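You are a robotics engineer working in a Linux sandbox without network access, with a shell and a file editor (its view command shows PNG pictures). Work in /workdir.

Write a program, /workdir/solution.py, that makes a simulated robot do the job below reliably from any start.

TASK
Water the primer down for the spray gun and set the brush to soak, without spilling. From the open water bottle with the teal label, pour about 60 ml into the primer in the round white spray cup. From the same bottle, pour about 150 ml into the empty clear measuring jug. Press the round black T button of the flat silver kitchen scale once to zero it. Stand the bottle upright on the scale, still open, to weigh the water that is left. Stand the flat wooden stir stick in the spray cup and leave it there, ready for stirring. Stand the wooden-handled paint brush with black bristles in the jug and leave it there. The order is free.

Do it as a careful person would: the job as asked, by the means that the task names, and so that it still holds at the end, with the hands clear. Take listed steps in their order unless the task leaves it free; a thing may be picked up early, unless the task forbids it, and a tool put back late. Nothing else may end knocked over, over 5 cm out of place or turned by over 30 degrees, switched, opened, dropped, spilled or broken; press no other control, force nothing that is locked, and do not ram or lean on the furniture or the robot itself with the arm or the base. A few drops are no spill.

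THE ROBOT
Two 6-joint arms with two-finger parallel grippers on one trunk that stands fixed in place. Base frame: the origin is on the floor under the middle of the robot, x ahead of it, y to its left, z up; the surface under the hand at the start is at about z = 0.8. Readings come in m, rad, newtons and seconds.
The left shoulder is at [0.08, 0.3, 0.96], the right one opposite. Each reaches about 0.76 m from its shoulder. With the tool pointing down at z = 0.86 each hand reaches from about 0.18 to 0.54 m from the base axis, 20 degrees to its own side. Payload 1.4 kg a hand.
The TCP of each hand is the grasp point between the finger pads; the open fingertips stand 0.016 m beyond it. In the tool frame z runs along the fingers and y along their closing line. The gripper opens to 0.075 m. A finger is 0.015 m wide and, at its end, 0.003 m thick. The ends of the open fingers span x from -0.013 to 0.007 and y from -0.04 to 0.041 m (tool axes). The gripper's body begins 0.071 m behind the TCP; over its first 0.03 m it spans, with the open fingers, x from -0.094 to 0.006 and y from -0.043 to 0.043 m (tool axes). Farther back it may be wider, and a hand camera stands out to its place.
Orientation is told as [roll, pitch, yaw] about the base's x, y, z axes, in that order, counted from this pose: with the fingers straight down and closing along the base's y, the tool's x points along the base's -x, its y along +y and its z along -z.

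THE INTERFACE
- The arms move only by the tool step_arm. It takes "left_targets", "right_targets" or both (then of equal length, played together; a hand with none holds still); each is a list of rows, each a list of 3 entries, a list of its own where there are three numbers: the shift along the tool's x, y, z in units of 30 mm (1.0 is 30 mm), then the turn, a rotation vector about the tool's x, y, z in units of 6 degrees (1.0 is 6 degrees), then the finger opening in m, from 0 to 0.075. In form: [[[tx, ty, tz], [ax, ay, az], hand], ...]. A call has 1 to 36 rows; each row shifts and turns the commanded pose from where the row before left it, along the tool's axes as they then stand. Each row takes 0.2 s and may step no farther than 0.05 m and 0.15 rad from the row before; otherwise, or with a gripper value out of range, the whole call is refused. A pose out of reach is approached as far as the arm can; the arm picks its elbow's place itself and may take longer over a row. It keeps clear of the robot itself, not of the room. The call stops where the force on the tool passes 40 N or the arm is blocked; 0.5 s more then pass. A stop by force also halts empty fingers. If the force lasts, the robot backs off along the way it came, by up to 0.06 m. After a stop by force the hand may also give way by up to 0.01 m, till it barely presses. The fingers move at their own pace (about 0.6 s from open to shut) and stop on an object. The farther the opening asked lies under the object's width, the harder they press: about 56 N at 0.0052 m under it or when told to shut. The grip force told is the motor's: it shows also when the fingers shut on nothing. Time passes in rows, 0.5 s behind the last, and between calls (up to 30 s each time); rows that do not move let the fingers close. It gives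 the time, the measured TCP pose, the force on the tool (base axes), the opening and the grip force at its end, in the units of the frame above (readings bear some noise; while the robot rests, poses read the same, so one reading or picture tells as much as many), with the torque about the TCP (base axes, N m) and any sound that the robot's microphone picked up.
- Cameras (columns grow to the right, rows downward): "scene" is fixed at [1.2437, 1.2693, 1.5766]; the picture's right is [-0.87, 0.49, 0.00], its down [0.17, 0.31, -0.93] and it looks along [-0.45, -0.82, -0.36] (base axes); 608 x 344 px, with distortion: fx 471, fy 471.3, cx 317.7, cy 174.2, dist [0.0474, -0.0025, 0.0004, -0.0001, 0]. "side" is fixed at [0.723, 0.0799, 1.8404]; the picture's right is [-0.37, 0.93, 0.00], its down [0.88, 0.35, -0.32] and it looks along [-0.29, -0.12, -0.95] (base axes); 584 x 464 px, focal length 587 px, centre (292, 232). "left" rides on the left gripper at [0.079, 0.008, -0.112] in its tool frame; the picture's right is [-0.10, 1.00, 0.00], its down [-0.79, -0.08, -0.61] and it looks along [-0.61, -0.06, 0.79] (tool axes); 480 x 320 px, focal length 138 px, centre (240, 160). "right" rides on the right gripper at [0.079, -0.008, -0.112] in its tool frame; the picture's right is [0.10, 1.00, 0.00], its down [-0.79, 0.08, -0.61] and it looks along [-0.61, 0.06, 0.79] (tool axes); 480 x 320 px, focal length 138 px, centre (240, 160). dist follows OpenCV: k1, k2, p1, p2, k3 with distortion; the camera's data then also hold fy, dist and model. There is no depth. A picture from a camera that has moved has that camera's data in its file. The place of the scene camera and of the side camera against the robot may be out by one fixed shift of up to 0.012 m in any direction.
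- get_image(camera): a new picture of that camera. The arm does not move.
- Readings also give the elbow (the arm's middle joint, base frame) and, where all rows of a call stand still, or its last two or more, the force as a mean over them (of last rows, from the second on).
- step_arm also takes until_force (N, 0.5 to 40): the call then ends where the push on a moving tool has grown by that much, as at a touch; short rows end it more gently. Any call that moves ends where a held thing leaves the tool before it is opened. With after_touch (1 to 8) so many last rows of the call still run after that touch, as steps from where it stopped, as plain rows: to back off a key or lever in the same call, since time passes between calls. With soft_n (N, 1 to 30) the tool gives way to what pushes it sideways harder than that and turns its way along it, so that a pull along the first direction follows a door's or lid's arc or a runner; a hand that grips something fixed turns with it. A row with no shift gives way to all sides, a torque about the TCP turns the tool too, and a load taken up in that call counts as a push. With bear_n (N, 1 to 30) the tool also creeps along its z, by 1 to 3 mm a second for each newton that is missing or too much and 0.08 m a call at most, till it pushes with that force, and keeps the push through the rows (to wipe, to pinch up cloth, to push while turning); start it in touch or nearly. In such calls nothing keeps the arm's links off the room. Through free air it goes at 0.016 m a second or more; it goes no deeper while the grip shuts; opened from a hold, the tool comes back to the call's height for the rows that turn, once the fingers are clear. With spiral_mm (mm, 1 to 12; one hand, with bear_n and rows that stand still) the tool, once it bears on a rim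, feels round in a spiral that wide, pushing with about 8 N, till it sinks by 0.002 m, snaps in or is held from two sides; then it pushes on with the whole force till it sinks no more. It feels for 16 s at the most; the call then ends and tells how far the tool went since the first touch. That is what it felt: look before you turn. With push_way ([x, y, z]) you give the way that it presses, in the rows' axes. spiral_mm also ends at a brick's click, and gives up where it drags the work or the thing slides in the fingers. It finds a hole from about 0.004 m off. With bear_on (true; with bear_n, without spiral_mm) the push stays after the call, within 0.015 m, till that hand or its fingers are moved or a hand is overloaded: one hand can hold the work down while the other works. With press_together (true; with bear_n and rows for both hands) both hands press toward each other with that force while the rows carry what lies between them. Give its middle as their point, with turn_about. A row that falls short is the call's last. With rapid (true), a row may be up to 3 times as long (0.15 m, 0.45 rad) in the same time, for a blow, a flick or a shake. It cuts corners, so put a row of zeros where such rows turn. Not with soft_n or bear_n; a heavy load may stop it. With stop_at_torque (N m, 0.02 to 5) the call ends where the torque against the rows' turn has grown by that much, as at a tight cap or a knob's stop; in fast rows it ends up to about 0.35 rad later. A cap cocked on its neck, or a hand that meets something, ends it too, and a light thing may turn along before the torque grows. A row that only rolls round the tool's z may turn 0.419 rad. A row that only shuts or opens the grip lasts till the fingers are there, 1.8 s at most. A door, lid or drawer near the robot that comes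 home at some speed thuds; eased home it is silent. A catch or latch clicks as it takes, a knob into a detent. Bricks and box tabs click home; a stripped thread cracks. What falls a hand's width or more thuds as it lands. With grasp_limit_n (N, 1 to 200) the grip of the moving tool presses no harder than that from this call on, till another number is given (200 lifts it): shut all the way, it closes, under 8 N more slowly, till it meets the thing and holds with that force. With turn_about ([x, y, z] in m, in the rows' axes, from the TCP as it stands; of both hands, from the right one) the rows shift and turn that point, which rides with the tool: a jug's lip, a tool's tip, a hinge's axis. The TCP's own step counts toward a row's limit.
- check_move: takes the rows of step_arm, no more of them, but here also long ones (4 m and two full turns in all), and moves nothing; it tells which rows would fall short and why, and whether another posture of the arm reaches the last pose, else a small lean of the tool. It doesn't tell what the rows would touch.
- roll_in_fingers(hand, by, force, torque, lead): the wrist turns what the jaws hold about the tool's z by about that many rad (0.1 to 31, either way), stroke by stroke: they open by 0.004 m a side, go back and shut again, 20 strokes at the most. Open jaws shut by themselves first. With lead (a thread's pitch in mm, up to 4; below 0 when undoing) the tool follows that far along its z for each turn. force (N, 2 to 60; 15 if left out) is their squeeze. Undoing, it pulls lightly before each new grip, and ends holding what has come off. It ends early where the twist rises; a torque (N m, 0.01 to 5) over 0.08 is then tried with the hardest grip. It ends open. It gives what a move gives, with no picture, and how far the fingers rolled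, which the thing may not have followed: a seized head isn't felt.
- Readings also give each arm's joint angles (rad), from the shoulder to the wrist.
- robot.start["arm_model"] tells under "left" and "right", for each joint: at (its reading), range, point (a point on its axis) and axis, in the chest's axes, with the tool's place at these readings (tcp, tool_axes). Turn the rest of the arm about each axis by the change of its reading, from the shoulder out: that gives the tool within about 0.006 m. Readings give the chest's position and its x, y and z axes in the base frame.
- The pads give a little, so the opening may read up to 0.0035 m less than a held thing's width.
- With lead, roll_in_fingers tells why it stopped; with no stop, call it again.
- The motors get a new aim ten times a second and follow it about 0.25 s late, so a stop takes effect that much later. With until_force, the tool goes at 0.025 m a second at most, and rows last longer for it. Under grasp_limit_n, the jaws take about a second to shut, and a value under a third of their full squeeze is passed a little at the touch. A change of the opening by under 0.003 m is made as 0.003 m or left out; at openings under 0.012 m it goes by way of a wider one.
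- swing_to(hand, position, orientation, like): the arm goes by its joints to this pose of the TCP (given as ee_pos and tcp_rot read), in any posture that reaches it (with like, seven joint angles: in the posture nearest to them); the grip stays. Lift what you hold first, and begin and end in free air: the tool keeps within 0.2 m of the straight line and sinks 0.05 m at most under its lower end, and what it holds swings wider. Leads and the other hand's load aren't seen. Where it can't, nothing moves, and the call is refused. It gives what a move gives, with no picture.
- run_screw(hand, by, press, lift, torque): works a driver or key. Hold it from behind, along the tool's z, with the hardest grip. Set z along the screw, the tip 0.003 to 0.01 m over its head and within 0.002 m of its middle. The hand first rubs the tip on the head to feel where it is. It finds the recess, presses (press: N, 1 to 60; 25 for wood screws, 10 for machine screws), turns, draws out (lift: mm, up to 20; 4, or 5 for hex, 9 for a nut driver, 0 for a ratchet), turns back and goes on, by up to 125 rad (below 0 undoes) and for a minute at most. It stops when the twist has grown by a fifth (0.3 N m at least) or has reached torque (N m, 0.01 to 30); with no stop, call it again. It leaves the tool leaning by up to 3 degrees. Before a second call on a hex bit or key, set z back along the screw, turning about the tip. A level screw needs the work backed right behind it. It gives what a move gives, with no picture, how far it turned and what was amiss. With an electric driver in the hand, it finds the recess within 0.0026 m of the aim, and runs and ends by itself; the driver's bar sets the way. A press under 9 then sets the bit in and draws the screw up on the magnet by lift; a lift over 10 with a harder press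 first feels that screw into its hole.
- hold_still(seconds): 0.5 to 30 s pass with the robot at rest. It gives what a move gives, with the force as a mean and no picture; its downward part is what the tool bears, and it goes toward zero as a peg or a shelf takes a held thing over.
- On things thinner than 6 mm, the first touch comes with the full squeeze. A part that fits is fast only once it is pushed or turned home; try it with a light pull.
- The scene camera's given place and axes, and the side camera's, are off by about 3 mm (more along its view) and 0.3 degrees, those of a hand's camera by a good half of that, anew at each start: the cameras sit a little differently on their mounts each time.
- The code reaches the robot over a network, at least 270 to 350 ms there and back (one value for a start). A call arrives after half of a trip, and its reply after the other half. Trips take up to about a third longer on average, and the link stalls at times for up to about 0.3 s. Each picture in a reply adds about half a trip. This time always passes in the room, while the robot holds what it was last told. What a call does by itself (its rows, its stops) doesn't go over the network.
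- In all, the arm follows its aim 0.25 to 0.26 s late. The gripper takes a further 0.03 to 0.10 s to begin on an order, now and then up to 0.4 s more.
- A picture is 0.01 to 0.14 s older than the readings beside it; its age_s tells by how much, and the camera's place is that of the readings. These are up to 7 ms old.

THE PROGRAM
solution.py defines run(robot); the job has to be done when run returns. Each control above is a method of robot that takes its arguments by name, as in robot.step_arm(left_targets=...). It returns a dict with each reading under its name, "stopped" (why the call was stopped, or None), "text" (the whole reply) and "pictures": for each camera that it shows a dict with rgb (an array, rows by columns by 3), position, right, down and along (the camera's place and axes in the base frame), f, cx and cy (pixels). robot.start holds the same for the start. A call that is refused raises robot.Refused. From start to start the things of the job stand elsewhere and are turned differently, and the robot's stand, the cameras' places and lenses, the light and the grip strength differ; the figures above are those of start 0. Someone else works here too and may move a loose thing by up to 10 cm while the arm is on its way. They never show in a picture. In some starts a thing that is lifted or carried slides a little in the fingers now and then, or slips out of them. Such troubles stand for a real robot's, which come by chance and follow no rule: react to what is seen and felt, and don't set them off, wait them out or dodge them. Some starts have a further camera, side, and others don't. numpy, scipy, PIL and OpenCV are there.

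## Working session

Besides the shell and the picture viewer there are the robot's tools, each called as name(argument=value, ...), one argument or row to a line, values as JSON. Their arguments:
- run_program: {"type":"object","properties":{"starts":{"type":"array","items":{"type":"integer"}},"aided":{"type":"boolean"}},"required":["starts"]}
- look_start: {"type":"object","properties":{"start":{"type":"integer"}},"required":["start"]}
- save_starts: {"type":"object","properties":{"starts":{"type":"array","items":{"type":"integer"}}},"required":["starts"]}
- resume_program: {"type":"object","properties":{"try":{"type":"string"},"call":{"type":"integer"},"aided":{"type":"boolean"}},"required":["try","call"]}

Start 0 reads:
t: 0.0
left_ee_pos: [0.398, 0.2998, 0.885]
left_tcp_rot: [0.005, -0.005, -0.008]
left_contact_force: [0.4, 0.1, -0.2]
left_torque: [0.01, 0.01, -0.02]
left_opening: 0.0749
left_gripper_force: 0.1
left_joint angles: [0.005, 0.466, 0.0, 1.627, 1.044, 1.576, -0.005]
left_elbow: [0.199, 0.2989, 1.1958]
right_ee_pos: [0.399, -0.2987, 0.8845]
right_tcp_rot: [0.005, -0.009, 0.005]
right_contact_force: [0.7, -0.9, 1.7]
right_torque: [-0.03, 0.0, 0.0]
right_opening: 0.0749
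right_gripper_force: 0.0
right_joint angles: [0.002, 0.468, 0.0, 1.627, 1.038, 1.566, -0.003]
right_elbow: [0.1989, -0.2999, 1.1959]
chest position: [0.0001, -0.0, 0.96]
chest axes: [[1.0, 0.0, 0.0], [0.0, 1.0, 0.0], [0.0, 0.0, 1.0]]
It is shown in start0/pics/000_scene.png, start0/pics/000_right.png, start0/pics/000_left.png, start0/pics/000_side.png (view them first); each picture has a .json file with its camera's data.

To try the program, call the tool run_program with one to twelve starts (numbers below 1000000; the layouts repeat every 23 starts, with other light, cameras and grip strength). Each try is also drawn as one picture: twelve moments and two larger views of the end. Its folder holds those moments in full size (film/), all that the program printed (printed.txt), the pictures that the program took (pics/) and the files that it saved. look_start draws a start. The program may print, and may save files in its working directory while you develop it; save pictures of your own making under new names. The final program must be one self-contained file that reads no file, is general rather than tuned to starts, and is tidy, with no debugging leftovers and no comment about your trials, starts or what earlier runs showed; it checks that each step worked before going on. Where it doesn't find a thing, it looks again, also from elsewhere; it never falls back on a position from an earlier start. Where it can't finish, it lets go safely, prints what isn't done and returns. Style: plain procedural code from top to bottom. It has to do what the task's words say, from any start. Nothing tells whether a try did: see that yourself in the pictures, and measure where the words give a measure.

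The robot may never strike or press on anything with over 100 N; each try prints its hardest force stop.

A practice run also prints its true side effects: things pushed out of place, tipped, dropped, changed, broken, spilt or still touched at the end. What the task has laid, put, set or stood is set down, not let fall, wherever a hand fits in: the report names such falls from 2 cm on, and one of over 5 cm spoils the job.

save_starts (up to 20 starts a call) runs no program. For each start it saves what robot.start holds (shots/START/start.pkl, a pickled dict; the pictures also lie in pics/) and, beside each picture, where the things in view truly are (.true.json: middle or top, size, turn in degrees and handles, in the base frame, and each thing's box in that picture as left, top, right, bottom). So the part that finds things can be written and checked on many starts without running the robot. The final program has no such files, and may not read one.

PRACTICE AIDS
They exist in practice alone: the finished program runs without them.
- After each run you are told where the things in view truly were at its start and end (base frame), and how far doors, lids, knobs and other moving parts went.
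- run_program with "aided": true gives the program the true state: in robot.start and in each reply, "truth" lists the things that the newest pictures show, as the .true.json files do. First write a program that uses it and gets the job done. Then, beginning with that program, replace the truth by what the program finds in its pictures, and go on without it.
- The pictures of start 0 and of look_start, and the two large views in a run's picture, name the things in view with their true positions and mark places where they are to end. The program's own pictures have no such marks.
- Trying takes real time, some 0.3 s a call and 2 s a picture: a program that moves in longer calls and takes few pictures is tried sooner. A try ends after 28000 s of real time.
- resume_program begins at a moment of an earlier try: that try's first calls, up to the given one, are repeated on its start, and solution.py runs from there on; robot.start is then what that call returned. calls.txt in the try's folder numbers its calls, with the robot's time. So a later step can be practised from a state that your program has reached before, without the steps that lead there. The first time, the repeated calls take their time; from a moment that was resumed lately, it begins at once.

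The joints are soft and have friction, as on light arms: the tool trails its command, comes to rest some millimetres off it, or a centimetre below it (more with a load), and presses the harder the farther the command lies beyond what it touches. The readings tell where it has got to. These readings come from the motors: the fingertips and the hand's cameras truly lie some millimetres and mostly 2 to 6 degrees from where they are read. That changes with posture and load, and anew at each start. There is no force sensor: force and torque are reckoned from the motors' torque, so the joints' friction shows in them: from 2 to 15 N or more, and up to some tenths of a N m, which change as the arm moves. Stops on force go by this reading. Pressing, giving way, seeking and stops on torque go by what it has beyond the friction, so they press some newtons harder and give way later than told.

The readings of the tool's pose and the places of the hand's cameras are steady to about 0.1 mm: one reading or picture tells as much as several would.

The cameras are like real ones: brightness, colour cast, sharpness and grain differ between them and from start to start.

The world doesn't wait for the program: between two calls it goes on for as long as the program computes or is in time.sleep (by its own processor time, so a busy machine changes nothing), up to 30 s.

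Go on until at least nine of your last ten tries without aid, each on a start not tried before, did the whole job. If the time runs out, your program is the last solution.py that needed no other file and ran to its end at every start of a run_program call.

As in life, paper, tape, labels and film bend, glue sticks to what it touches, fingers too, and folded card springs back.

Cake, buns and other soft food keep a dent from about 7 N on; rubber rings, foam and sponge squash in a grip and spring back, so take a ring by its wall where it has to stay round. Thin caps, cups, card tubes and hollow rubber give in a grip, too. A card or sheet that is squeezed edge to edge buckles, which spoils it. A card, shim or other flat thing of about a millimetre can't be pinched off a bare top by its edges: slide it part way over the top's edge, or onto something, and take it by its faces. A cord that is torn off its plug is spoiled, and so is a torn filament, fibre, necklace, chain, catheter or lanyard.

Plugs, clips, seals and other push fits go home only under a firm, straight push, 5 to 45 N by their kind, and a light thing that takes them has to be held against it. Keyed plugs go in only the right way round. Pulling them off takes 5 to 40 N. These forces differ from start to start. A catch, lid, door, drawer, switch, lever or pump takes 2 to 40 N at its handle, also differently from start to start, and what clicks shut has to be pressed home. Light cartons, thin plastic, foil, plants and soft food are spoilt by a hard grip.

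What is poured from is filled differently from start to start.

```bash
cd /workdir; ls -laR . | head -50; cat start0/pics/*.json; nproc; free -g; python3 -V; python3 -c "import cv2, scipy, numpy; print(cv2.__version__, scipy.__version__, numpy.__version__)"; pip list 2>/dev/null
```

```text
.:
total 16
drwxr-xr-x  4 agent agent 4096 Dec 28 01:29 .
drwxr-xr-x 22 root  root  4096 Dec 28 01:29 ..
drwxr-xr-x  2 agent agent 4096 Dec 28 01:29 pics
drwxr-xr-x  3 agent agent 4096 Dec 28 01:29 start0

./pics:
total 8
drwxr-xr-x 2 agent agent 4096 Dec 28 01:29 .
drwxr-xr-x 4 agent agent 4096 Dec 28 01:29 ..

./start0:
total 12
drwxr-xr-x 3 agent agent 4096 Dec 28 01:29 .
drwxr-xr-x 4 agent agent 4096 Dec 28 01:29 ..
drwxr-xr-x 2 agent agent 4096 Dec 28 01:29 pics

./start0/pics:
total 1344
drwxr-xr-x 2 agent agent   4096 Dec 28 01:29 .
drwxr-xr-x 3 agent agent   4096 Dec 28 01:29 ..
-rw-r--r-- 1 agent agent    198 Jan  1  1970 000_left.json
-rw-r--r-- 1 agent agent 275933 Jan  1  1970 000_left.png
-rw-r--r-- 1 agent agent    198 Jan  1  1970 000_right.json
-rw-r--r-- 1 agent agent 272073 Jan  1  1970 000_right.png
-rw-r--r-- 1 agent agent    276 Jan  1  1970 000_scene.json
-rw-r--r-- 1 agent agent 348771 Jan  1  1970 000_scene.png
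-rw-r--r-- 1 agent agent    196 Jan  1  1970 000_side.json
-rw-r--r-- 1 agent agent 446093 Jan  1  1970 000_side.png
{"position": [0.3188, 0.3073, 0.9969], "right": [0.1066, 0.9943, 0.006], "down": [0.7834, -0.0876, 0.6153], "along": [0.6123, -0.0609, -0.7883], "f": 138.4, "cx": 240.0, "cy": 160.0, "age_s": 0.039}{"position": [0.3202, -0.3077, 0.9962], "right": [-0.1031, 0.9947, 0.0048], "down": [0.7814, 0.078, 0.6191], "along": [0.6154, 0.0675, -0.7853], "f": 138.4, "cx": 240.0, "cy": 160.0, "age_s": 0.044}{"position": [1.2437, 1.2693, 1.5766], "right": [-0.8742, 0.4856, 0.0], "down": [0.1735, 0.3123, -0.934], "along": [-0.4536, -0.8165, -0.3572], "f": 471.0, "cx": 317.7, "cy": 174.2, "fy": 471.3, "dist": [0.0474, -0.0025, 0.0004, -0.0001, 0], "model": "radial", "age_s": 0.117}{"position": [0.723, 0.0799, 1.8404], "right": [-0.3669, 0.9303, 0.0], "down": [0.8824, 0.348, -0.3166], "along": [-0.2945, -0.1161, -0.9486], "f": 587.3, "cx": 292.0, "cy": 232.0, "age_s": 0.069}2
               total        used        free      shared  buff/cache   available
Mem:               3           0           3           0           0           3
Swap:              0           0           0
Python 3.13.15
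4.12.0 1.16.1 2.3.5
```

View /workdir/start0/pics/000_scene.png

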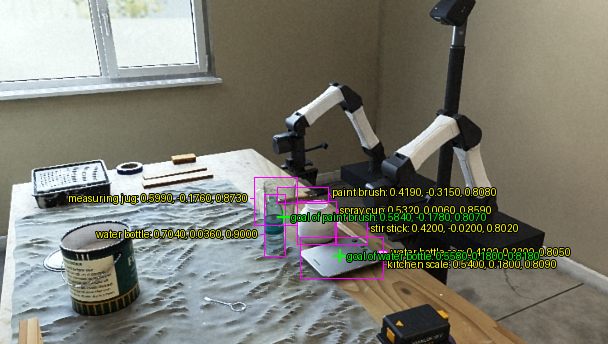

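View /workdir/start0/pics/000_side.png

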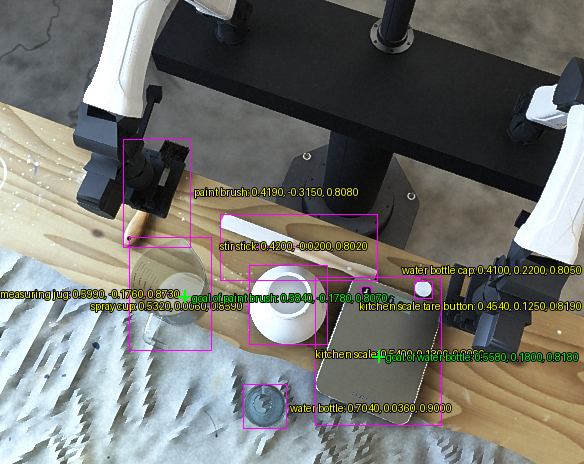

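View /workdir/start0/pics/000_left.png

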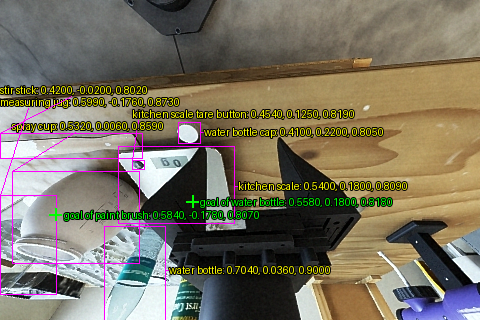

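View /workdir/start0/pics/000_right.png

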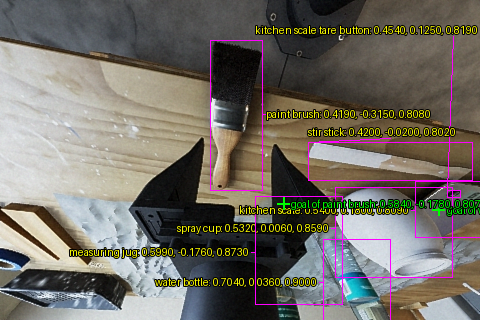

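save_starts(
  starts=[0,1,2,3,4,5,6,7,8,9,10,11,12,13,14,15,16,17,18,19],
)

```text
shots/0: start.pkl, pics/000_scene.true.json, pics/000_right.true.json, pics/000_left.true.json, pics/000_side.true.json
shots/1: start.pkl, pics/000_scene.true.json, pics/000_right.true.json, pics/000_left.true.json, pics/000_side.true.json
shots/2: start.pkl, pics/000_scene.true.json, pics/000_right.true.json, pics/000_left.true.json, pics/000_side.true.json
shots/3: start.pkl, pics/000_scene.true.json, pics/000_right.true.json, pics/000_left.true.json, pics/000_side.true.json
shots/4: start.pkl, pics/000_scene.true.json, pics/000_right.true.json, pics/000_left.true.json, pics/000_side.true.json
shots/5: start.pkl, pics/000_scene.true.json, pics/000_right.true.json, pics/000_left.true.json, pics/000_side.true.json
shots/6: start.pkl, pics/000_scene.true.json, pics/000_right.true.json, pics/000_left.true.json, pics/000_side.true.json
shots/7: start.pkl, pics/000_scene.true.json, pics/000_right.true.json, pics/000_left.true.json, pics/000_side.true.json
shots/8: start.pkl, pics/000_scene.true.json, pics/000_right.true.json, pics/000_left.true.json, pics/000_side.true.json
shots/9: start.pkl, pics/000_scene.true.json, pics/000_right.true.json, pics/000_left.true.json, pics/000_side.true.json
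shots/10: start.pkl, pics/000_scene.true.json, pics/000_right.true.json, pics/000_left.true.json, pics/000_side.true.json
shots/11: start.pkl, pics/000_scene.true.json, pics/000_right.true.json, pics/000_left.true.json, pics/000_side.true.json
shots/12: start.pkl, pics/000_scene.true.json, pics/000_right.true.json, pics/000_left.true.json, pics/000_side.true.json
shots/13: start.pkl, pics/000_scene.true.json, pics/000_right.true.json, pics/000_left.true.json, pics/000_side.true.json
shots/14: start.pkl, pics/000_scene.true.json, pics/000_right.true.json, pics/000_left.true.json, pics/000_side.true.json
shots/15: start.pkl, pics/000_scene.true.json, pics/000_right.true.json, pics/000_left.true.json, pics/000_side.true.json
shots/16: start.pkl, pics/000_scene.true.json, pics/000_right.true.json, pics/000_left.true.json, pics/000_side.true.json
shots/17: start.pkl, pics/000_scene.true.json, pics/000_right.true.json, pics/000_left.true.json, pics/000_side.true.json
shots/18: start.pkl, pics/000_scene.true.json, pics/000_right.true.json, pics/000_left.true.json, pics/000_side.true.json
shots/19: start.pkl, pics/000_scene.true.json, pics/000_right.true.json, pics/000_left.true.json, pics/000_side.true.json
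```

save_starts(
  starts=[20,21,22,23,24,25,26,27,28,29,30,31,32,33,34,35,36,37,38,39],
)

```text
shots/20: start.pkl, pics/000_scene.true.json, pics/000_right.true.json, pics/000_left.true.json, pics/000_side.true.json
shots/21: start.pkl, pics/000_scene.true.json, pics/000_right.true.json, pics/000_left.true.json, pics/000_side.true.json
shots/22: start.pkl, pics/000_scene.true.json, pics/000_right.true.json, pics/000_left.true.json, pics/000_side.true.json
shots/23: start.pkl, pics/000_scene.true.json, pics/000_right.true.json, pics/000_left.true.json, pics/000_side.true.json
shots/24: start.pkl, pics/000_scene.true.json, pics/000_right.true.json, pics/000_left.true.json, pics/000_side.true.json
shots/25: start.pkl, pics/000_scene.true.json, pics/000_right.true.json, pics/000_left.true.json, pics/000_side.true.json
shots/26: start.pkl, pics/000_scene.true.json, pics/000_right.true.json, pics/000_left.true.json, pics/000_side.true.json
shots/27: start.pkl, pics/000_scene.true.json, pics/000_right.true.json, pics/000_left.true.json, pics/000_side.true.json
shots/28: start.pkl, pics/000_scene.true.json, pics/000_right.true.json, pics/000_left.true.json, pics/000_side.true.json
shots/29: start.pkl, pics/000_scene.true.json, pics/000_right.true.json, pics/000_left.true.json, pics/000_side.true.json
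shots/30: start.pkl, pics/000_scene.true.json, pics/000_right.true.json, pics/000_left.true.json, pics/000_side.true.json
shots/31: start.pkl, pics/000_scene.true.json, pics/000_right.true.json, pics/000_left.true.json, pics/000_side.true.json
shots/32: start.pkl, pics/000_scene.true.json, pics/000_right.true.json, pics/000_left.true.json, pics/000_side.true.json
shots/33: start.pkl, pics/000_scene.true.json, pics/000_right.true.json, pics/000_left.true.json, pics/000_side.true.json
shots/34: start.pkl, pics/000_scene.true.json, pics/000_right.true.json, pics/000_left.true.json, pics/000_side.true.json
shots/35: start.pkl, pics/000_scene.true.json, pics/000_right.true.json, pics/000_left.true.json, pics/000_side.true.json
shots/36: start.pkl, pics/000_scene.true.json, pics/000_right.true.json, pics/000_left.true.json, pics/000_side.true.json
shots/37: start.pkl, pics/000_scene.true.json, pics/000_right.true.json, pics/000_left.true.json, pics/000_side.true.json
shots/38: start.pkl, pics/000_scene.true.json, pics/000_right.true.json, pics/000_left.true.json, pics/000_side.true.json
shots/39: start.pkl, pics/000_scene.true.json, pics/000_right.true.json, pics/000_left.true.json, pics/000_side.true.json
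```

```bash
cd /workdir; ls shots/0 shots/0/pics; cat shots/0/pics/000_side.true.json; echo; cat shots/0/pics/000_scene.true.json; echo; python3 -c "
import pickle,pprint
d=pickle.load(open('shots/0/start.pkl','rb'))
for k,v in d.items():
    if k=='pictures':
        for c,p in v.items(): print(c,{a:(b if a!='rgb' else b.shape) for a,b in p.items()})
    else: print(k, v)
"
```

```text
shots/0:
pics
start.pkl

shots/0/pics:
000_left.json
000_left.png
000_left.true.json
000_right.json
000_right.png
000_right.true.json
000_scene.json
000_scene.png
000_scene.true.json
000_side.json
000_side.png
000_side.true.json
{"time_s": 0.0, "things": [{"name": "kitchen scale tare button", "centre": [0.454, 0.125, 0.819], "handles": [[0.454, 0.125, 0.82]], "moves": "slides", "axis": [0.0, 0.0, -1.0], "now": -0.0, "shut_open": [0.0, 0.002], "box": [361, 286, 371, 296]}, {"name": "water bottle", "centre": [0.704, 0.036, 0.9], "size": [0.062, 0.062, 0.199], "yaw": -119.0, "tilt": 0, "foot_top_z": [0.8, 0.999], "box": [243, 384, 286, 428]}, {"name": "spray cup", "centre": [0.532, 0.006, 0.859], "size": [0.131, 0.131, 0.119], "yaw": -175.0, "tilt": 0, "foot_top_z": [0.8, 0.919], "box": [249, 265, 327, 344]}, {"name": "measuring jug", "centre": [0.599, -0.176, 0.873], "size": [0.173, 0.12, 0.145], "yaw": 6.0, "tilt": 0, "foot_top_z": [0.8, 0.946], "handles": [[0.678, -0.167, 0.88]], "box": [129, 237, 211, 350]}, {"name": "kitchen scale pan", "top": [0.558, 0.18, 0.818], "size": [0.146, 0.14], "yaw": -90.0}, {"name": "stir stick", "centre": [0.42, -0.02, 0.802], "size": [0.305, 0.028, 0.004], "yaw": -90.0, "tilt": 0, "foot_top_z": [0.8, 0.803], "box": [220, 214, 377, 280]}, {"name": "paint brush", "centre": [0.419, -0.315, 0.808], "size": [0.22, 0.051, 0.017], "yaw": -180.0, "tilt": 0, "foot_top_z":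 [0.8, 0.817], "handles": [[0.483, -0.315, 0.808]], "box": [123, 139, 190, 247]}, {"name": "water bottle cap", "centre": [0.41, 0.22, 0.805], "size": [0.03, 0.03, 0.01], "yaw": -90.0, "tilt": 0, "foot_top_z": [0.8, 0.81], "box": [414, 281, 432, 298]}, {"name": "kitchen scale", "centre": [0.54, 0.18, 0.809], "size": [0.17, 0.22, 0.018], "yaw": -90.0, "tilt": 0, "foot_top_z": [0.8, 0.818], "box": [315, 277, 441, 425]}]}
{"time_s": 0.0, "things": [{"name": "kitchen scale tare button", "centre": [0.454, 0.125, 0.819], "handles": [[0.454, 0.125, 0.82]], "moves": "slides", "axis": [0.0, 0.0, -1.0], "now": -0.0, "shut_open": [0.0, 0.002]}, {"name": "water bottle", "centre": [0.704, 0.036, 0.9], "size": [0.062, 0.062, 0.199], "yaw": -119.0, "tilt": 0, "foot_top_z": [0.8, 0.999], "box": [264, 194, 285, 256]}, {"name": "spray cup", "centre": [0.532, 0.006, 0.859], "size": [0.131, 0.131, 0.119], "yaw": -175.0, "tilt": 0, "foot_top_z": [0.8, 0.919], "box": [297, 201, 336, 244]}, {"name": "measuring jug", "centre": [0.599, -0.176, 0.873], "size": [0.173, 0.12, 0.145], "yaw": 6.0, "tilt": 0, "foot_top_z": [0.8, 0.946], "handles": [[0.678, -0.167, 0.88]], "box": [254, 177, 297, 225]}, {"name": "kitchen scale pan", "top": [0.558, 0.18, 0.818], "size": [0.146, 0.14], "yaw": -90.0}, {"name": "stir stick", "centre": [0.42, -0.02, 0.802], "size": [0.305, 0.028, 0.004], "yaw": -90.0, "tilt": 0, "foot_top_z": [0.8, 0.803], "box": [335, 219, 367, 244]}, {"name": "paint brush", "centre": [0.419, -0.315, 0.808], "size": [0.22, 0.051, 0.017], "yaw": -180.0, "tilt": 0, "foot_top_z": [0.8, 0.817], "handles": [[0.483, -0.315, 0.808]], "box": [277, 187, 328, 203]}, {"name": "water bottle cap", "centre": [0.41, 0.22, 0.805], "size": [0.03, 0.03, 0.01], "yaw": -90.0, "tilt": 0, "foot_top_z": [0.8, 0.81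], "box": [378, 250, 387, 258]}, {"name": "kitchen scale", "centre": [0.54, 0.18, 0.809], "size": [0.17, 0.22, 0.018], "yaw": -90.0, "tilt": 0, "foot_top_z": [0.8, 0.818], "box": [300, 237, 383, 278]}]}
stopped None
text t: 0.0
left_ee_pos: [0.398, 0.2998, 0.885]
left_tcp_rot: [0.005, -0.005, -0.008]
left_contact_force: [0.4, 0.1, -0.2]
left_torque: [0.01, 0.01, -0.02]
left_opening: 0.0749
left_gripper_force: 0.1
left_joint angles: [0.005, 0.466, 0.0, 1.627, 1.044, 1.576, -0.005]
left_elbow: [0.199, 0.2989, 1.1958]
right_ee_pos: [0.399, -0.2987, 0.8845]
right_tcp_rot: [0.005, -0.009, 0.005]
right_contact_force: [0.7, -0.9, 1.7]
right_torque: [-0.03, 0.0, 0.0]
right_opening: 0.0749
right_gripper_force: 0.0
right_joint angles: [0.002, 0.468, 0.0, 1.627, 1.038, 1.566, -0.003]
right_elbow: [0.1989, -0.2999, 1.1959]
chest position: [0.0001, -0.0, 0.96]
chest axes: [[1.0, 0.0, 0.0], [0.0, 1.0, 0.0], [0.0, 0.0, 1.0]]
t 0.0
left_ee_pos [0.398, 0.2998, 0.885]
left_tcp_rot [0.005, -0.005, -0.008]
left_contact_force [0.4, 0.1, -0.2]
left_torque [0.01, 0.01, -0.02]
left_opening 0.0749
left_gripper_force 0.1
left_joint angles [0.005, 0.466, 0.0, 1.627, 1.044, 1.576, -0.005]
left_elbow [0.199, 0.2989, 1.1958]
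right_ee_pos [0.399, -0.2987, 0.8845]
right_tcp_rot [0.005, -0.009, 0.005]
right_contact_force [0.7, -0.9, 1.7]
right_torque [-0.03, 0.0, 0.0]
right_opening 0.0749
right_gripper_force 0.0
right_joint angles [0.002, 0.468, 0.0, 1.627, 1.038, 1.566, -0.003]
right_elbow [0.1989, -0.2999, 1.1959]
chest position [0.0001, -0.0, 0.96]
chest axes [[1.0, 0.0, 0.0], [0.0, 1.0, 0.0], [0.0, 0.0, 1.0]]
scene {'position': array([1.2437, 1.2693, 1.5766]), 'right': array([-0.8742,  0.4856,  0.    ]), 'down': array([ 0.1735,  0.3123, -0.934 ]), 'along': array([-0.4536, -0.8165, -0.3572]), 'f': 471.0, 'cx': 317.7, 'cy': 174.2, 'fy': 471.3, 'dist': array([ 0.0474, -0.0025,  0.0004, -0.0001,  0.    ]), 'model': 'radial', 'age_s': 0.117, 'rgb': (344, 608, 3)}
right {'position': array([ 0.3202, -0.3077,  0.9962]), 'right': array([-0.1031,  0.9947,  0.0048]), 'down': array([0.7814, 0.078 , 0.6191]), 'along': array([ 0.6154,  0.0675, -0.7853]), 'f': 138.4, 'cx': 240.0, 'cy': 160.0, 'age_s': 0.044, 'rgb': (320, 480, 3)}
left {'position': array([0.3188, 0.3073, 0.9969]), 'right': array([0.1066, 0.9943, 0.006 ]), 'down': array([ 0.7834, -0.0876,  0.6153]), 'along': array([ 0.6123, -0.0609, -0.7883]), 'f': 138.4, 'cx': 240.0, 'cy': 160.0, 'age_s': 0.039, 'rgb': (320, 480, 3)}
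side {'position': array([0.723 , 0.0799, 1.8404]), 'right': array([-0.3669,  0.9303,  0.    ]), 'down': array([ 0.8824,  0.348 , -0.3166]), 'along': array([-0.2945, -0.1161, -0.9486]), 'f': 587.3, 'cx': 292.0, 'cy': 232.0, 'age_s': 0.069, 'rgb': (464, 584, 3)}
arm_model {'left': {'at': [0.00454, 0.46583, 0.0, 1.62752, 1.04336, 1.57656, -0.00489], 'range': [[-2.58309, 3.01942], [-1.53589, 2.05949], [0.0, 0.0], [0.03491, 3.05433], [-1.53589, 1.53589], [0.03491, 3.10669], [-2.05949, 2.05949]], 'point': [[0.06, 0.3, -0.0409], [0.08, 0.2999, 0.0], [0.08, 0.2999, 0.0], [0.1986, 0.2993, 0.2359], [0.4408, 0.2982, 0.1656], [0.4807, 0.2981, 0.0918], [0.4414, 0.2984, 0.0563]], 'axis': [[0.0, 0.0, -1.0], [0.0046, 1.0, 0.0], [0.0, 0.0, 0.0], [0.0046, 1.0, 0.0], [0.0046, 1.0, 0.0], [1.0, -0.0046, 0.0049], [-0.0049, -0.0057, 1.0]], 'slides': [False, False, False, False, False, False, False], 'tcp': [0.398, 0.2996, -0.0749], 'tool_axes': [[-0.9999, 0.0095, -0.0048], [0.0095, 0.9999, 0.0058], [0.0049, 0.0057, -1.0]]}, 'right': {'at': [0.00175, 0.46705, 0.0, 1.62717, 1.03882, 1.56504, -0.00349], 'range': [[-2.58309, 3.01942], [-1.53589, 2.05949], [0.0, 0.0], [0.03491, 3.05433], [-1.53589, 1.53589], [0.03491, 3.10669], [-2.05949, 2.05949]], 'point': [[0.06, -0.3, -0.0409], [0.08, -0.2999, 0.0], [0.08, -0.2999, 0.0], [0.1989, -0.2997, 0.2357], [0.441, -0.2993, 0.1652], [0.4812, -0.2993, 0.0916], [0.442, -0.2991, 0.056]], 'axis': [[0.0, 0.0, 1.0], [-0.0017, 1.0, 0.0], [0.0, 0.0, 0.0], [-0.0017, 1.0, 0.0], [-0.0017, 1.0, 0.0], [-1.0, -0.0017, -0.0086], [0.0086, 0.0058, -0.9999]], 'slides': [False, False, False, False, False, False, False], 'tcp': [0.3991, -0.2986, -0.0754], 'tool_axes': [[-1.0, -0.0052, -0.0086], [-0.0052, 1.0, 0.0058], [0.0086, 0.0058, -0.9999]]}}
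```

```bash
cd /workdir; mkdir -p tools; cat > tools/summ.py <<'E'
import pickle,json,glob,numpy as np,sys,os
def truth(s):
    T={}
    for f in glob.glob(f'/workdir/shots/{s}/pics/*.true.json'):
        for t in json.load(open(f))['things']:
            T.setdefault(t['name'],t)
    return T
if __name__=='__main__':
  ss=sorted(int(x) for x in os.listdir('shots'))
  for s in ss:
    T=truth(s); d=pickle.load(open(f'shots/{s}/start.pkl','rb'))
    o=f'{s:3d} '
    for n in ['water bottle','spray cup','measuring jug','kitchen scale','stir stick','paint brush','water bottle cap']:
        t=T.get(n)
        o+= ('%s(%.2f %5.2f %4d) '%(n.split()[-1][:3],t['centre'][0],t['centre'][1],t['yaw'])) if t else n+'? '
    print(o, 'z%.3f'%T['spray cup']['foot_top_z'][0], list(d['pictures'])[3:], [n for n in T if n not in ['water bottle','spray cup','measuring jug','kitchen scale','stir stick','paint brush','water bottle cap','kitchen scale pan','kitchen scale tare button']])
  for n in T:
    print(n,{tuple(truth(s)[n].get('size',[])) for s in ss if n in truth(s)})
  for s in ss:
    d=pickle.load(open(f'shots/{s}/start.pkl','rb'))
    print(s,d['left_ee_pos'],d['chest position'],[(c,p['position'].round(2).tolist(),p['rgb'].shape[:2],p['f']) for c,p in d['pictures'].items() if c in('scene','side')], d['pictures']['left']['f'])
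E
python3 tools/summ.py
```

```text
  0 bot(0.70  0.04 -119) cup(0.53  0.01 -175) jug(0.60 -0.18    6) sca(0.54  0.18  -90) sti(0.42 -0.02  -90) bru(0.42 -0.32 -180) cap(0.41  0.22  -90)  z0.800 ['side'] []
  1 bot(0.72  0.15   26) cup(0.58  0.09   79) jug(0.57 -0.12  -90) sca(0.54  0.28  -90) sti(0.39  0.12   92) bru(0.42 -0.21 -180) cap(0.41  0.32  -90)  z0.800 ['side'] []
  2 bot(0.77  0.19 -144) cup(0.47  0.07  -71) jug(0.56 -0.13   85) sca(0.49  0.28  -90) sti(0.33  0.06   93) bru(0.37 -0.21 -180) cap(0.36  0.32  -90)  z0.800 ['side'] []
  3 bot(0.70  0.06  111) cup(0.54  0.03  -18) jug(0.57 -0.15    2) sca(0.49  0.23  -90) sti(0.37  0.03  -90) bru(0.37 -0.27 -180) cap(0.36  0.27  -90)  z0.800 ['side'] []
  4 bot(0.70  0.05  -78) cup(0.54  0.01 -108) jug(0.53 -0.16 -179) sca(0.49  0.23  -90) sti(0.40 -0.04   98) bru(0.37 -0.27 -180) cap(0.36  0.27  -90)  z0.800 ['side'] []
  5 bot(0.78  0.16  -77) cup(0.61  0.02 -119) jug(0.57 -0.17  -90) sca(0.54  0.23  -90) sti(0.38 -0.03  -86) bru(0.42 -0.27 -180) cap(0.41  0.27  -90)  z0.800 ['side'] []
  6 bot(0.75  0.05  -29) cup(0.58  0.09   93) jug(0.59 -0.09 -161) sca(0.59  0.28  -90) sti(0.47  0.08  -90) bru(0.47 -0.21 -180) cap(0.46  0.32  -90)  z0.800 ['side'] []
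  7 bot(0.68  0.08 -138) cup(0.47  0.04   -4) jug(0.46 -0.12  176) sca(0.44  0.23  -90) sti(0.33 -0.03  -89) bru(0.32 -0.27 -180) cap(0.31  0.27  -90)  z0.800 ['side'] ['paint can key']
  8 bot(0.69  0.10  180) cup(0.47 -0.06  -90) jug(0.48 -0.22    5) sca(0.44  0.13  -90) sti(0.28 -0.09  -96) bru(0.32 -0.36 -180) cap(0.31  0.17  -90)  z0.800 ['side'] []
  9 bot(0.75  0.20 -165) cup(0.55  0.07  -41) jug(0.52 -0.12  -90) sca(0.49  0.28  -90) sti(0.37  0.08  -90) bru(0.37 -0.21 -180) cap(0.36  0.32  -90)  z0.800 ['side'] []
 10 bot(0.66  0.02  136) cup(0.42  0.05 -166) jug(0.47 -0.17  -90) sca(0.44  0.23  -90) sti(0.27  0.06   96) bru(0.32 -0.27 -180) cap(0.31  0.27  -90)  z0.800 ['side'] ['paint can key']
 11 bot(0.73  0.22   -3) cup(0.56  0.07   57) jug(0.56 -0.11  179) sca(0.54  0.28  -90) sti(0.39  0.12  -85) bru(0.42 -0.21 -180) cap(0.41  0.32  -90)  z0.800 ['side'] []
 12 bot(0.77  0.15  100) cup(0.50  0.09   22) jug(0.57 -0.11  180) sca(0.49  0.28  -90) sti(0.37  0.08  -90) bru(0.37 -0.21 -180) cap(0.36  0.32  -90)  z0.800 ['side'] []
 13 bot(0.82  0.17 -114) cup(0.51  0.05  -87) jug(0.60 -0.14 -158) sca(0.54  0.23  -90) sti(0.37  0.03  -86) bru(0.42 -0.27 -180) cap(0.41  0.27  -90)  z0.800 ['side'] []
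 14 bot(0.72  0.09 -149) cup(0.52  0.02   -9) jug(0.57 -0.17  -90) sca(0.54  0.23  -90) sti(0.42  0.03  -90) bru(0.42 -0.27 -180) cap(0.41  0.27  -90)  z0.800 ['side'] []
 15 bot(0.74  0.20   -9) cup(0.57  0.09   14) jug(0.55 -0.08  -10) sca(0.49  0.28  -90) sti(0.37  0.08  -90) bru(0.37 -0.21 -180) cap(0.36  0.32  -90)  z0.800 ['side'] []
 16 bot(0.79  0.20  -49) cup(0.56  0.07   12) jug(0.56 -0.19   90) sca(0.49  0.28  -90) sti(0.37  0.08  -90) bru(0.37 -0.21 -180) cap(0.36  0.32  -90)  z0.800 ['side'] []
 17 bot(0.68  0.00 -174) cup(0.48 -0.01   91) jug(0.50 -0.19  -13) sca(0.44  0.18  -90) sti(0.32 -0.02  -90) bru(0.32 -0.32 -180) cap(0.31  0.22  -90)  z0.800 ['side'] []
 18 bot(0.78  0.26  130) cup(0.49  0.14   26) jug(0.61 -0.04  176) sca(0.54  0.33  -90) sti(0.37  0.17  -95) bru(0.42 -0.17 -180) cap(0.41  0.37  -90)  z0.800 ['side'] []
 19 bot(0.74  0.01   46) cup(0.57  0.01   76) jug(0.57 -0.17  -90) sca(0.54  0.23  -90) sti(0.39 -0.02   80) bru(0.42 -0.27 -180) cap(0.41  0.27  -90)  z0.800 ['side'] []
 20 bot(0.72  0.06   -7) cup(0.60  0.04  -93) jug(0.53 -0.15    2) sca(0.54  0.23  -90) sti(0.38  0.02   91) bru(0.42 -0.27 -180) cap(0.41  0.27  -90)  z0.800 ['side'] []
 21 bot(0.77  0.26 -134) cup(0.55  0.14   13) jug(0.52 -0.07  -90) sca(0.49  0.33  -90) sti(0.36  0.09  -65) bru(0.37 -0.17 -180) cap(0.36  0.37  -90)  z0.800 ['side'] []
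 22 bot(0.77  0.06  140) cup(0.60 -0.02  -87) jug(0.62 -0.20  -15) sca(0.59  0.18  -90) sti(0.47 -0.10   77) bru(0.47 -0.32 -180) cap(0.46  0.22  -90)  z0.800 ['side'] []
 23 bot(0.70  0.04 -119) cup(0.53  0.01 -175) jug(0.60 -0.18    6) sca(0.54  0.18  -90) sti(0.42 -0.02  -90) bru(0.42 -0.32 -180) cap(0.41  0.22  -90)  z0.800 ['side'] []
 24 bot(0.72  0.15   26) cup(0.58  0.09   79) jug(0.57 -0.12  -90) sca(0.54  0.28  -90) sti(0.39  0.12   92) bru(0.42 -0.21 -180) cap(0.41  0.32  -90)  z0.800 ['side'] []
 25 bot(0.77  0.19 -144) cup(0.47  0.07  -71) jug(0.56 -0.13   85) sca(0.49  0.28  -90) sti(0.33  0.06   93) bru(0.37 -0.21 -180) cap(0.36  0.32  -90)  z0.800 ['side'] []
 26 bot(0.70  0.06  111) cup(0.54  0.03  -18) jug(0.57 -0.15    2) sca(0.49  0.23  -90) sti(0.37  0.03  -90) bru(0.37 -0.27 -180) cap(0.36  0.27  -90)  z0.800 ['side'] []
 27 bot(0.70  0.05  -78) cup(0.54  0.01 -108) jug(0.53 -0.16 -179) sca(0.49  0.23  -90) sti(0.40 -0.04   98) bru(0.37 -0.27 -180) cap(0.36  0.27  -90)  z0.800 ['side'] []
 28 bot(0.78  0.16  -77) cup(0.61  0.02 -119) jug(0.57 -0.17  -90) sca(0.54  0.23  -90) sti(0.38 -0.03  -86) bru(0.42 -0.27 -180) cap(0.41  0.27  -90)  z0.800 ['side'] []
 29 bot(0.75  0.05  -29) cup(0.58  0.09   93) jug(0.59 -0.09 -161) sca(0.59  0.28  -90) sti(0.47  0.08  -90) bru(0.47 -0.21 -180) cap(0.46  0.32  -90)  z0.800 ['side'] []
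 30 bot(0.68  0.08 -138) cup(0.47  0.04   -4) jug(0.46 -0.12  176) sca(0.44  0.23  -90) sti(0.33 -0.03  -89) bru(0.32 -0.27 -180) cap(0.31  0.27  -90)  z0.800 ['side'] ['paint can key']
 31 bot(0.69  0.10  180) cup(0.47 -0.06  -90) jug(0.48 -0.22    5) sca(0.44  0.13  -90) sti(0.28 -0.09  -96) bru(0.32 -0.36 -180) cap(0.31  0.17  -90)  z0.800 ['side'] []
 32 bot(0.75  0.20 -165) cup(0.55  0.07  -41) jug(0.52 -0.12  -90) sca(0.49  0.28  -90) sti(0.37  0.08  -90) bru(0.37 -0.21 -180) cap(0.36  0.32  -90)  z0.800 ['side'] []
 33 bot(0.66  0.02  136) cup(0.42  0.05 -166) jug(0.47 -0.17  -90) sca(0.44  0.23  -90) sti(0.27  0.06   96) bru(0.32 -0.27 -180) cap(0.31  0.27  -90)  z0.800 ['side'] ['paint can key']
 34 bot(0.73  0.22   -3) cup(0.56  0.07   57) jug(0.56 -0.11  179) sca(0.54  0.28  -90) sti(0.39  0.12  -85) bru(0.42 -0.21 -180) cap(0.41  0.32  -90)  z0.800 ['side'] []
 35 bot(0.77  0.15  100) cup(0.50  0.09   22) jug(0.57 -0.11  180) sca(0.49  0.28  -90) sti(0.37  0.08  -90) bru(0.37 -0.21 -180) cap(0.36  0.32  -90)  z0.800 ['side'] []
 36 bot(0.82  0.17 -114) cup(0.51  0.05  -87) jug(0.60 -0.14 -158) sca(0.54  0.23  -90) sti(0.37  0.03  -86) bru(0.42 -0.27 -180) cap(0.41  0.27  -90)  z0.800 ['side'] []
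 37 bot(0.72  0.09 -149) cup(0.52  0.02   -9) jug(0.57 -0.17  -90) sca(0.54  0.23  -90) sti(0.42  0.03  -90) bru(0.42 -0.27 -180) cap(0.41  0.27  -90)  z0.800 ['side'] []
 38 bot(0.74  0.20   -9) cup(0.57  0.09   14) jug(0.55 -0.08  -10) sca(0.49  0.28  -90) sti(0.37  0.08  -90) bru(0.37 -0.21 -180) cap(0.36  0.32  -90)  z0.800 ['side'] []
 39 bot(0.79  0.20  -49) cup(0.56  0.07   12) jug(0.56 -0.19   90) sca(0.49  0.28  -90) sti(0.37  0.08  -90) bru(0.37 -0.21 -180) cap(0.36  0.32  -90)  z0.800 ['side'] []
kitchen scale tare button {()}
water bottle {(0.062, 0.062, 0.199)}
spray cup {(0.131, 0.131, 0.119)}
measuring jug {(0.173, 0.12, 0.145)}
kitchen scale pan {(0.146, 0.14)}
stir stick {(0.305, 0.028, 0.004)}
paint brush {(0.22, 0.051, 0.017)}
water bottle cap {(0.03, 0.03, 0.01)}
kitchen scale {(0.17, 0.22, 0.018)}
0 [0.398, 0.2998, 0.885] [0.0001, -0.0, 0.96] [('scene', [1.24, 1.27, 1.58], (344, 608), 471.0), ('side', [0.72, 0.08, 1.84], (464, 584), 587.3)] 138.4
1 [0.3967, 0.3006, 0.8849] [-0.0, -0.0002, 0.96] [('scene', [1.49, -0.45, 1.45], (344, 608), 471.0), ('side', [0.67, 0.21, 1.83], (464, 584), 517.3)] 138.4
2 [0.3972, 0.3013, 0.8857] [0.0001, -0.0, 0.96] [('scene', [1.12, 0.5, 1.34], (344, 608), 423.5), ('side', [0.81, 0.17, 2.18], (464, 584), 637.4)] 138.4
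3 [0.3936, 0.2994, 0.891] [-0.0, 0.0002, 0.9602] [('scene', [0.93, 1.07, 1.24], (344, 608), 471.0), ('side', [0.63, 0.0, 1.86], (464, 584), 531.8)] 138.4
4 [0.398, 0.3002, 0.8858] [0.0, -0.0001, 0.9599] [('scene', [0.86, -0.67, 1.32], (344, 608), 379.7), ('side', [0.72, 0.15, 1.82], (464, 584), 543.1)] 138.4
5 [0.398, 0.3028, 0.8868] [0.0001, 0.0001, 0.9601] [('scene', [1.32, -0.04, 1.28], (344, 608), 469.1), ('side', [0.75, 0.22, 1.82], (464, 584), 472.4)] 138.4
6 [0.3974, 0.2968, 0.8849] [-0.0001, 0.0001, 0.9599] [('scene', [0.63, 0.84, 1.15], (344, 608), 350.7), ('side', [0.82, 0.05, 1.82], (464, 584), 559.2)] 138.4
7 [0.3982, 0.3001, 0.8855] [0.0001, 0.0001, 0.9601] [('scene', [1.24, 0.11, 1.24], (344, 608), 453.9), ('side', [0.58, 0.06, 2.23], (464, 584), 637.4)] 138.4
8 [0.398, 0.3032, 0.8857] [-0.0, -0.0001, 0.9603] [('scene', [1.59, -0.34, 1.22], (344, 608), 471.0), ('side', [0.59, 0.14, 2.24], (464, 584), 637.4)] 138.4
9 [0.3964, 0.2995, 0.8848] [-0.0001, 0.0001, 0.96] [('scene', [1.27, 0.07, 1.33], (344, 608), 471.0), ('side', [0.82, 0.24, 2.17], (464, 584), 637.4)] 138.4
10 [0.3972, 0.2975, 0.8856] [-0.0001, -0.0001, 0.96] [('scene', [1.15, -0.23, 1.36], (344, 608), 471.0), ('side', [0.61, 0.03, 2.22], (464, 584), 637.4)] 138.4
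11 [0.3977, 0.2985, 0.8858] [-0.0001, 0.0, 0.9599] [('scene', [1.22, -0.3, 1.23], (344, 608), 426.9), ('side', [0.65, 0.19, 1.84], (464, 584), 478.1)] 138.4
12 [0.3932, 0.2995, 0.889] [-0.0, -0.0001, 0.96] [('scene', [1.24, -0.26, 1.3], (344, 608), 471.0), ('side', [0.73, 0.18, 1.84], (464, 584), 493.1)] 138.4
13 [0.3938, 0.3003, 0.8914] [0.0002, -0.0, 0.9601] [('scene', [0.89, 0.77, 1.2], (344, 608), 405.4), ('side', [0.79, 0.08, 1.86], (464, 584), 453.6)] 138.4
14 [0.3985, 0.3001, 0.8858] [0.0, 0.0001, 0.9601] [('scene', [0.85, 0.68, 1.36], (344, 608), 355.0), ('side', [0.63, -0.01, 2.21], (464, 584), 637.4)] 138.4
15 [0.3976, 0.2969, 0.8842] [-0.0001, 0.0, 0.9599] [('scene', [1.2, -0.22, 1.38], (344, 608), 471.0), ('side', [0.72, 0.17, 2.2], (464, 584), 637.4)] 138.4
16 [0.3981, 0.3007, 0.8862] [-0.0003, -0.0001, 0.96] [('scene', [1.2, -0.32, 1.37], (344, 608), 471.0), ('side', [0.78, 0.16, 1.83], (464, 584), 431.5)] 138.4
17 [0.3938, 0.2974, 0.8896] [-0.0001, -0.0, 0.9598] [('scene', [1.0, 0.49, 1.38], (344, 608), 429.9), ('side', [0.61, -0.01, 1.87], (464, 584), 548.8)] 138.4
18 [0.398, 0.2995, 0.8853] [-0.0002, 0.0001, 0.9601] [('scene', [0.88, 0.82, 1.16], (344, 608), 377.4), ('side', [0.72, 0.19, 1.86], (464, 584), 471.4)] 138.4
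19 [0.3977, 0.3026, 0.8857] [-0.0001, 0.0002, 0.9599] [('scene', [1.32, -0.06, 1.17], (344, 608), 442.6), ('side', [0.72, 0.08, 2.2], (464, 584), 637.4)] 138.4
20 [0.3957, 0.3012, 0.8875] [-0.0001, 0.0002, 0.9601] [('scene', [1.27, -0.1, 1.28], (344, 608), 446.7), ('side', [0.78, 0.11, 1.81], (464, 584), 505.5)] 138.4
21 [0.397, 0.2992, 0.8852] [-0.0, -0.0, 0.96] [('scene', [1.26, -0.08, 1.38], (344, 608), 471.0), ('side', [0.78, 0.16, 1.84], (464, 584), 458.3)] 138.4
22 [0.3985, 0.3015, 0.8871] [0.0001, -0.0001, 0.96] [('scene', [1.32, 0.05, 1.35], (344, 608), 445.4), ('side', [0.71, -0.0, 2.22], (464, 584), 637.4)] 138.4
23 [0.3975, 0.2978, 0.8847] [-0.0001, -0.0, 0.9601] [('scene', [1.01, 0.98, 1.39], (344, 608), 471.0), ('side', [0.69, 0.08, 1.85], (464, 584), 593.1)] 138.4
24 [0.3968, 0.2997, 0.886] [0.0002, 0.0001, 0.9601] [('scene', [0.91, 1.11, 1.26], (344, 608), 471.0), ('side', [0.72, 0.16, 2.19], (464, 584), 637.4)] 138.4
25 [0.3974, 0.3008, 0.8862] [0.0001, -0.0, 0.9599] [('scene', [0.94, 0.73, 1.19], (344, 608), 404.8), ('side', [0.71, 0.24, 1.83], (464, 584), 449.9)] 138.4
26 [0.3942, 0.2971, 0.8917] [-0.0, -0.0001, 0.9601] [('scene', [1.01, 0.56, 1.31], (344, 608), 405.3), ('side', [0.76, 0.12, 1.81], (464, 584), 545.9)] 138.4
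27 [0.3977, 0.2986, 0.8865] [-0.0, -0.0002, 0.96] [('scene', [0.94, 1.06, 1.25], (344, 608), 471.0), ('side', [0.72, 0.02, 1.83], (464, 584), 550.0)] 138.4
28 [0.398, 0.3029, 0.8868] [-0.0, -0.0, 0.9599] [('scene', [1.34, -0.09, 1.17], (344, 608), 463.5), ('side', [0.73, 0.16, 1.84], (464, 584), 469.8)] 138.4
29 [0.3969, 0.2988, 0.8851] [-0.0001, 0.0001, 0.9601] [('scene', [0.88, 0.76, 1.2], (344, 608), 359.9), ('side', [0.69, 0.09, 2.21], (464, 584), 637.4)] 138.4
30 [0.398, 0.2998, 0.8849] [0.0, 0.0001, 0.96] [('scene', [1.19, -0.02, 1.38], (344, 608), 471.0), ('side', [0.35, 0.06, 1.88], (464, 584), 431.7)] 138.4
31 [0.3979, 0.3029, 0.8856] [-0.0001, -0.0001, 0.96] [('scene', [1.25, -0.26, 1.17], (344, 608), 471.0), ('side', [0.57, 0.14, 2.24], (464, 584), 637.4)] 138.4
32 [0.3966, 0.3021, 0.8851] [0.0, -0.0001, 0.9599] [('scene', [0.96, 0.69, 1.25], (344, 608), 398.1), ('side', [0.78, 0.12, 1.82], (464, 584), 464.8)] 138.4
33 [0.3973, 0.299, 0.8857] [-0.0001, 0.0001, 0.96] [('scene', [1.13, -0.39, 1.24], (344, 608), 434.4), ('side', [0.71, 0.05, 1.83], (464, 584), 512.9)] 138.4
34 [0.3972, 0.3008, 0.8852] [0.0, 0.0, 0.96] [('scene', [0.8, 0.79, 1.16], (344, 608), 361.6), ('side', [0.71, 0.14, 2.2], (464, 584), 637.4)] 138.4
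35 [0.3942, 0.301, 0.8909] [-0.0001, 0.0, 0.9599] [('scene', [0.95, 0.68, 1.31], (344, 608), 389.5), ('side', [0.76, 0.2, 2.19], (464, 584), 637.4)] 138.4
36 [0.3938, 0.3005, 0.8896] [0.0001, -0.0001, 0.9601] [('scene', [1.32, -0.3, 1.23], (344, 608), 471.0), ('side', [0.93, 0.2, 2.17], (464, 584), 637.4)] 138.4
37 [0.3986, 0.2998, 0.8854] [0.0001, -0.0001, 0.9601] [('scene', [0.98, 1.05, 1.29], (344, 608), 471.0), ('side', [0.74, 0.16, 1.82], (464, 584), 532.2)] 138.4
38 [0.3979, 0.2995, 0.8844] [0.0001, -0.0, 0.96] [('scene', [1.19, -0.23, 1.38], (344, 608), 471.0), ('side', [0.74, 0.14, 2.2], (464, 584), 637.4)] 138.4
39 [0.3982, 0.3015, 0.8855] [0.0001, 0.0, 0.96] [('scene', [1.25, -0.22, 1.36], (344, 608), 471.0), ('side', [0.7, 0.17, 2.22], (464, 584), 620.6)] 138.4
```

```bash
cd /workdir; cat > tools/mont.py <<'E'
import cv2,numpy as np,sys
def mont(files,out,cols,scale=1.0,labels=None):
    ims=[cv2.imread(f) if isinstance(f,str) else f for f in files]
    ims=[cv2.resize(i,None,fx=scale,fy=scale,interpolation=cv2.INTER_CUBIC if scale>1 else cv2.INTER_AREA) for i in ims]
    h=max(i.shape[0] for i in ims);w=max(i.shape[1] for i in ims)
    rows=(len(ims)+cols-1)//cols
    M=np.zeros((rows*h,cols*w,3),np.uint8)
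    for k,i in enumerate(ims):
        M[k//cols*h:k//cols*h+i.shape[0],k%cols*w:k%cols*w+i.shape[1]]=i
        if labels: cv2.putText(M,str(labels[k]),(k%cols*w+4,k//cols*h+18),0,0.6,(0,255,255),2)
    cv2.imwrite(out,M)
if __name__=='__main__':
    mont(sys.argv[4:],sys.argv[1],int(sys.argv[2]),float(sys.argv[3]),[f.split('/')[-1][:-4] if 'shots' not in f else f.split('/')[1] for f in sys.argv[4:]])
E
mkdir -p v; python3 tools/mont.py v/a.png 3 1 shots/{0,1,2,3,4,5,6,7,8,9,10,11}/pics/000_scene.png; python3 tools/mont.py v/b.png 3 1 shots/{0,1,2,3,4,5,6,7,8}/pics/000_side.png;  python3 tools/mont.py v/c.png 2 2 shots/{2,5}/pics/000_{left,right}.png
```

```text
(no output)
```

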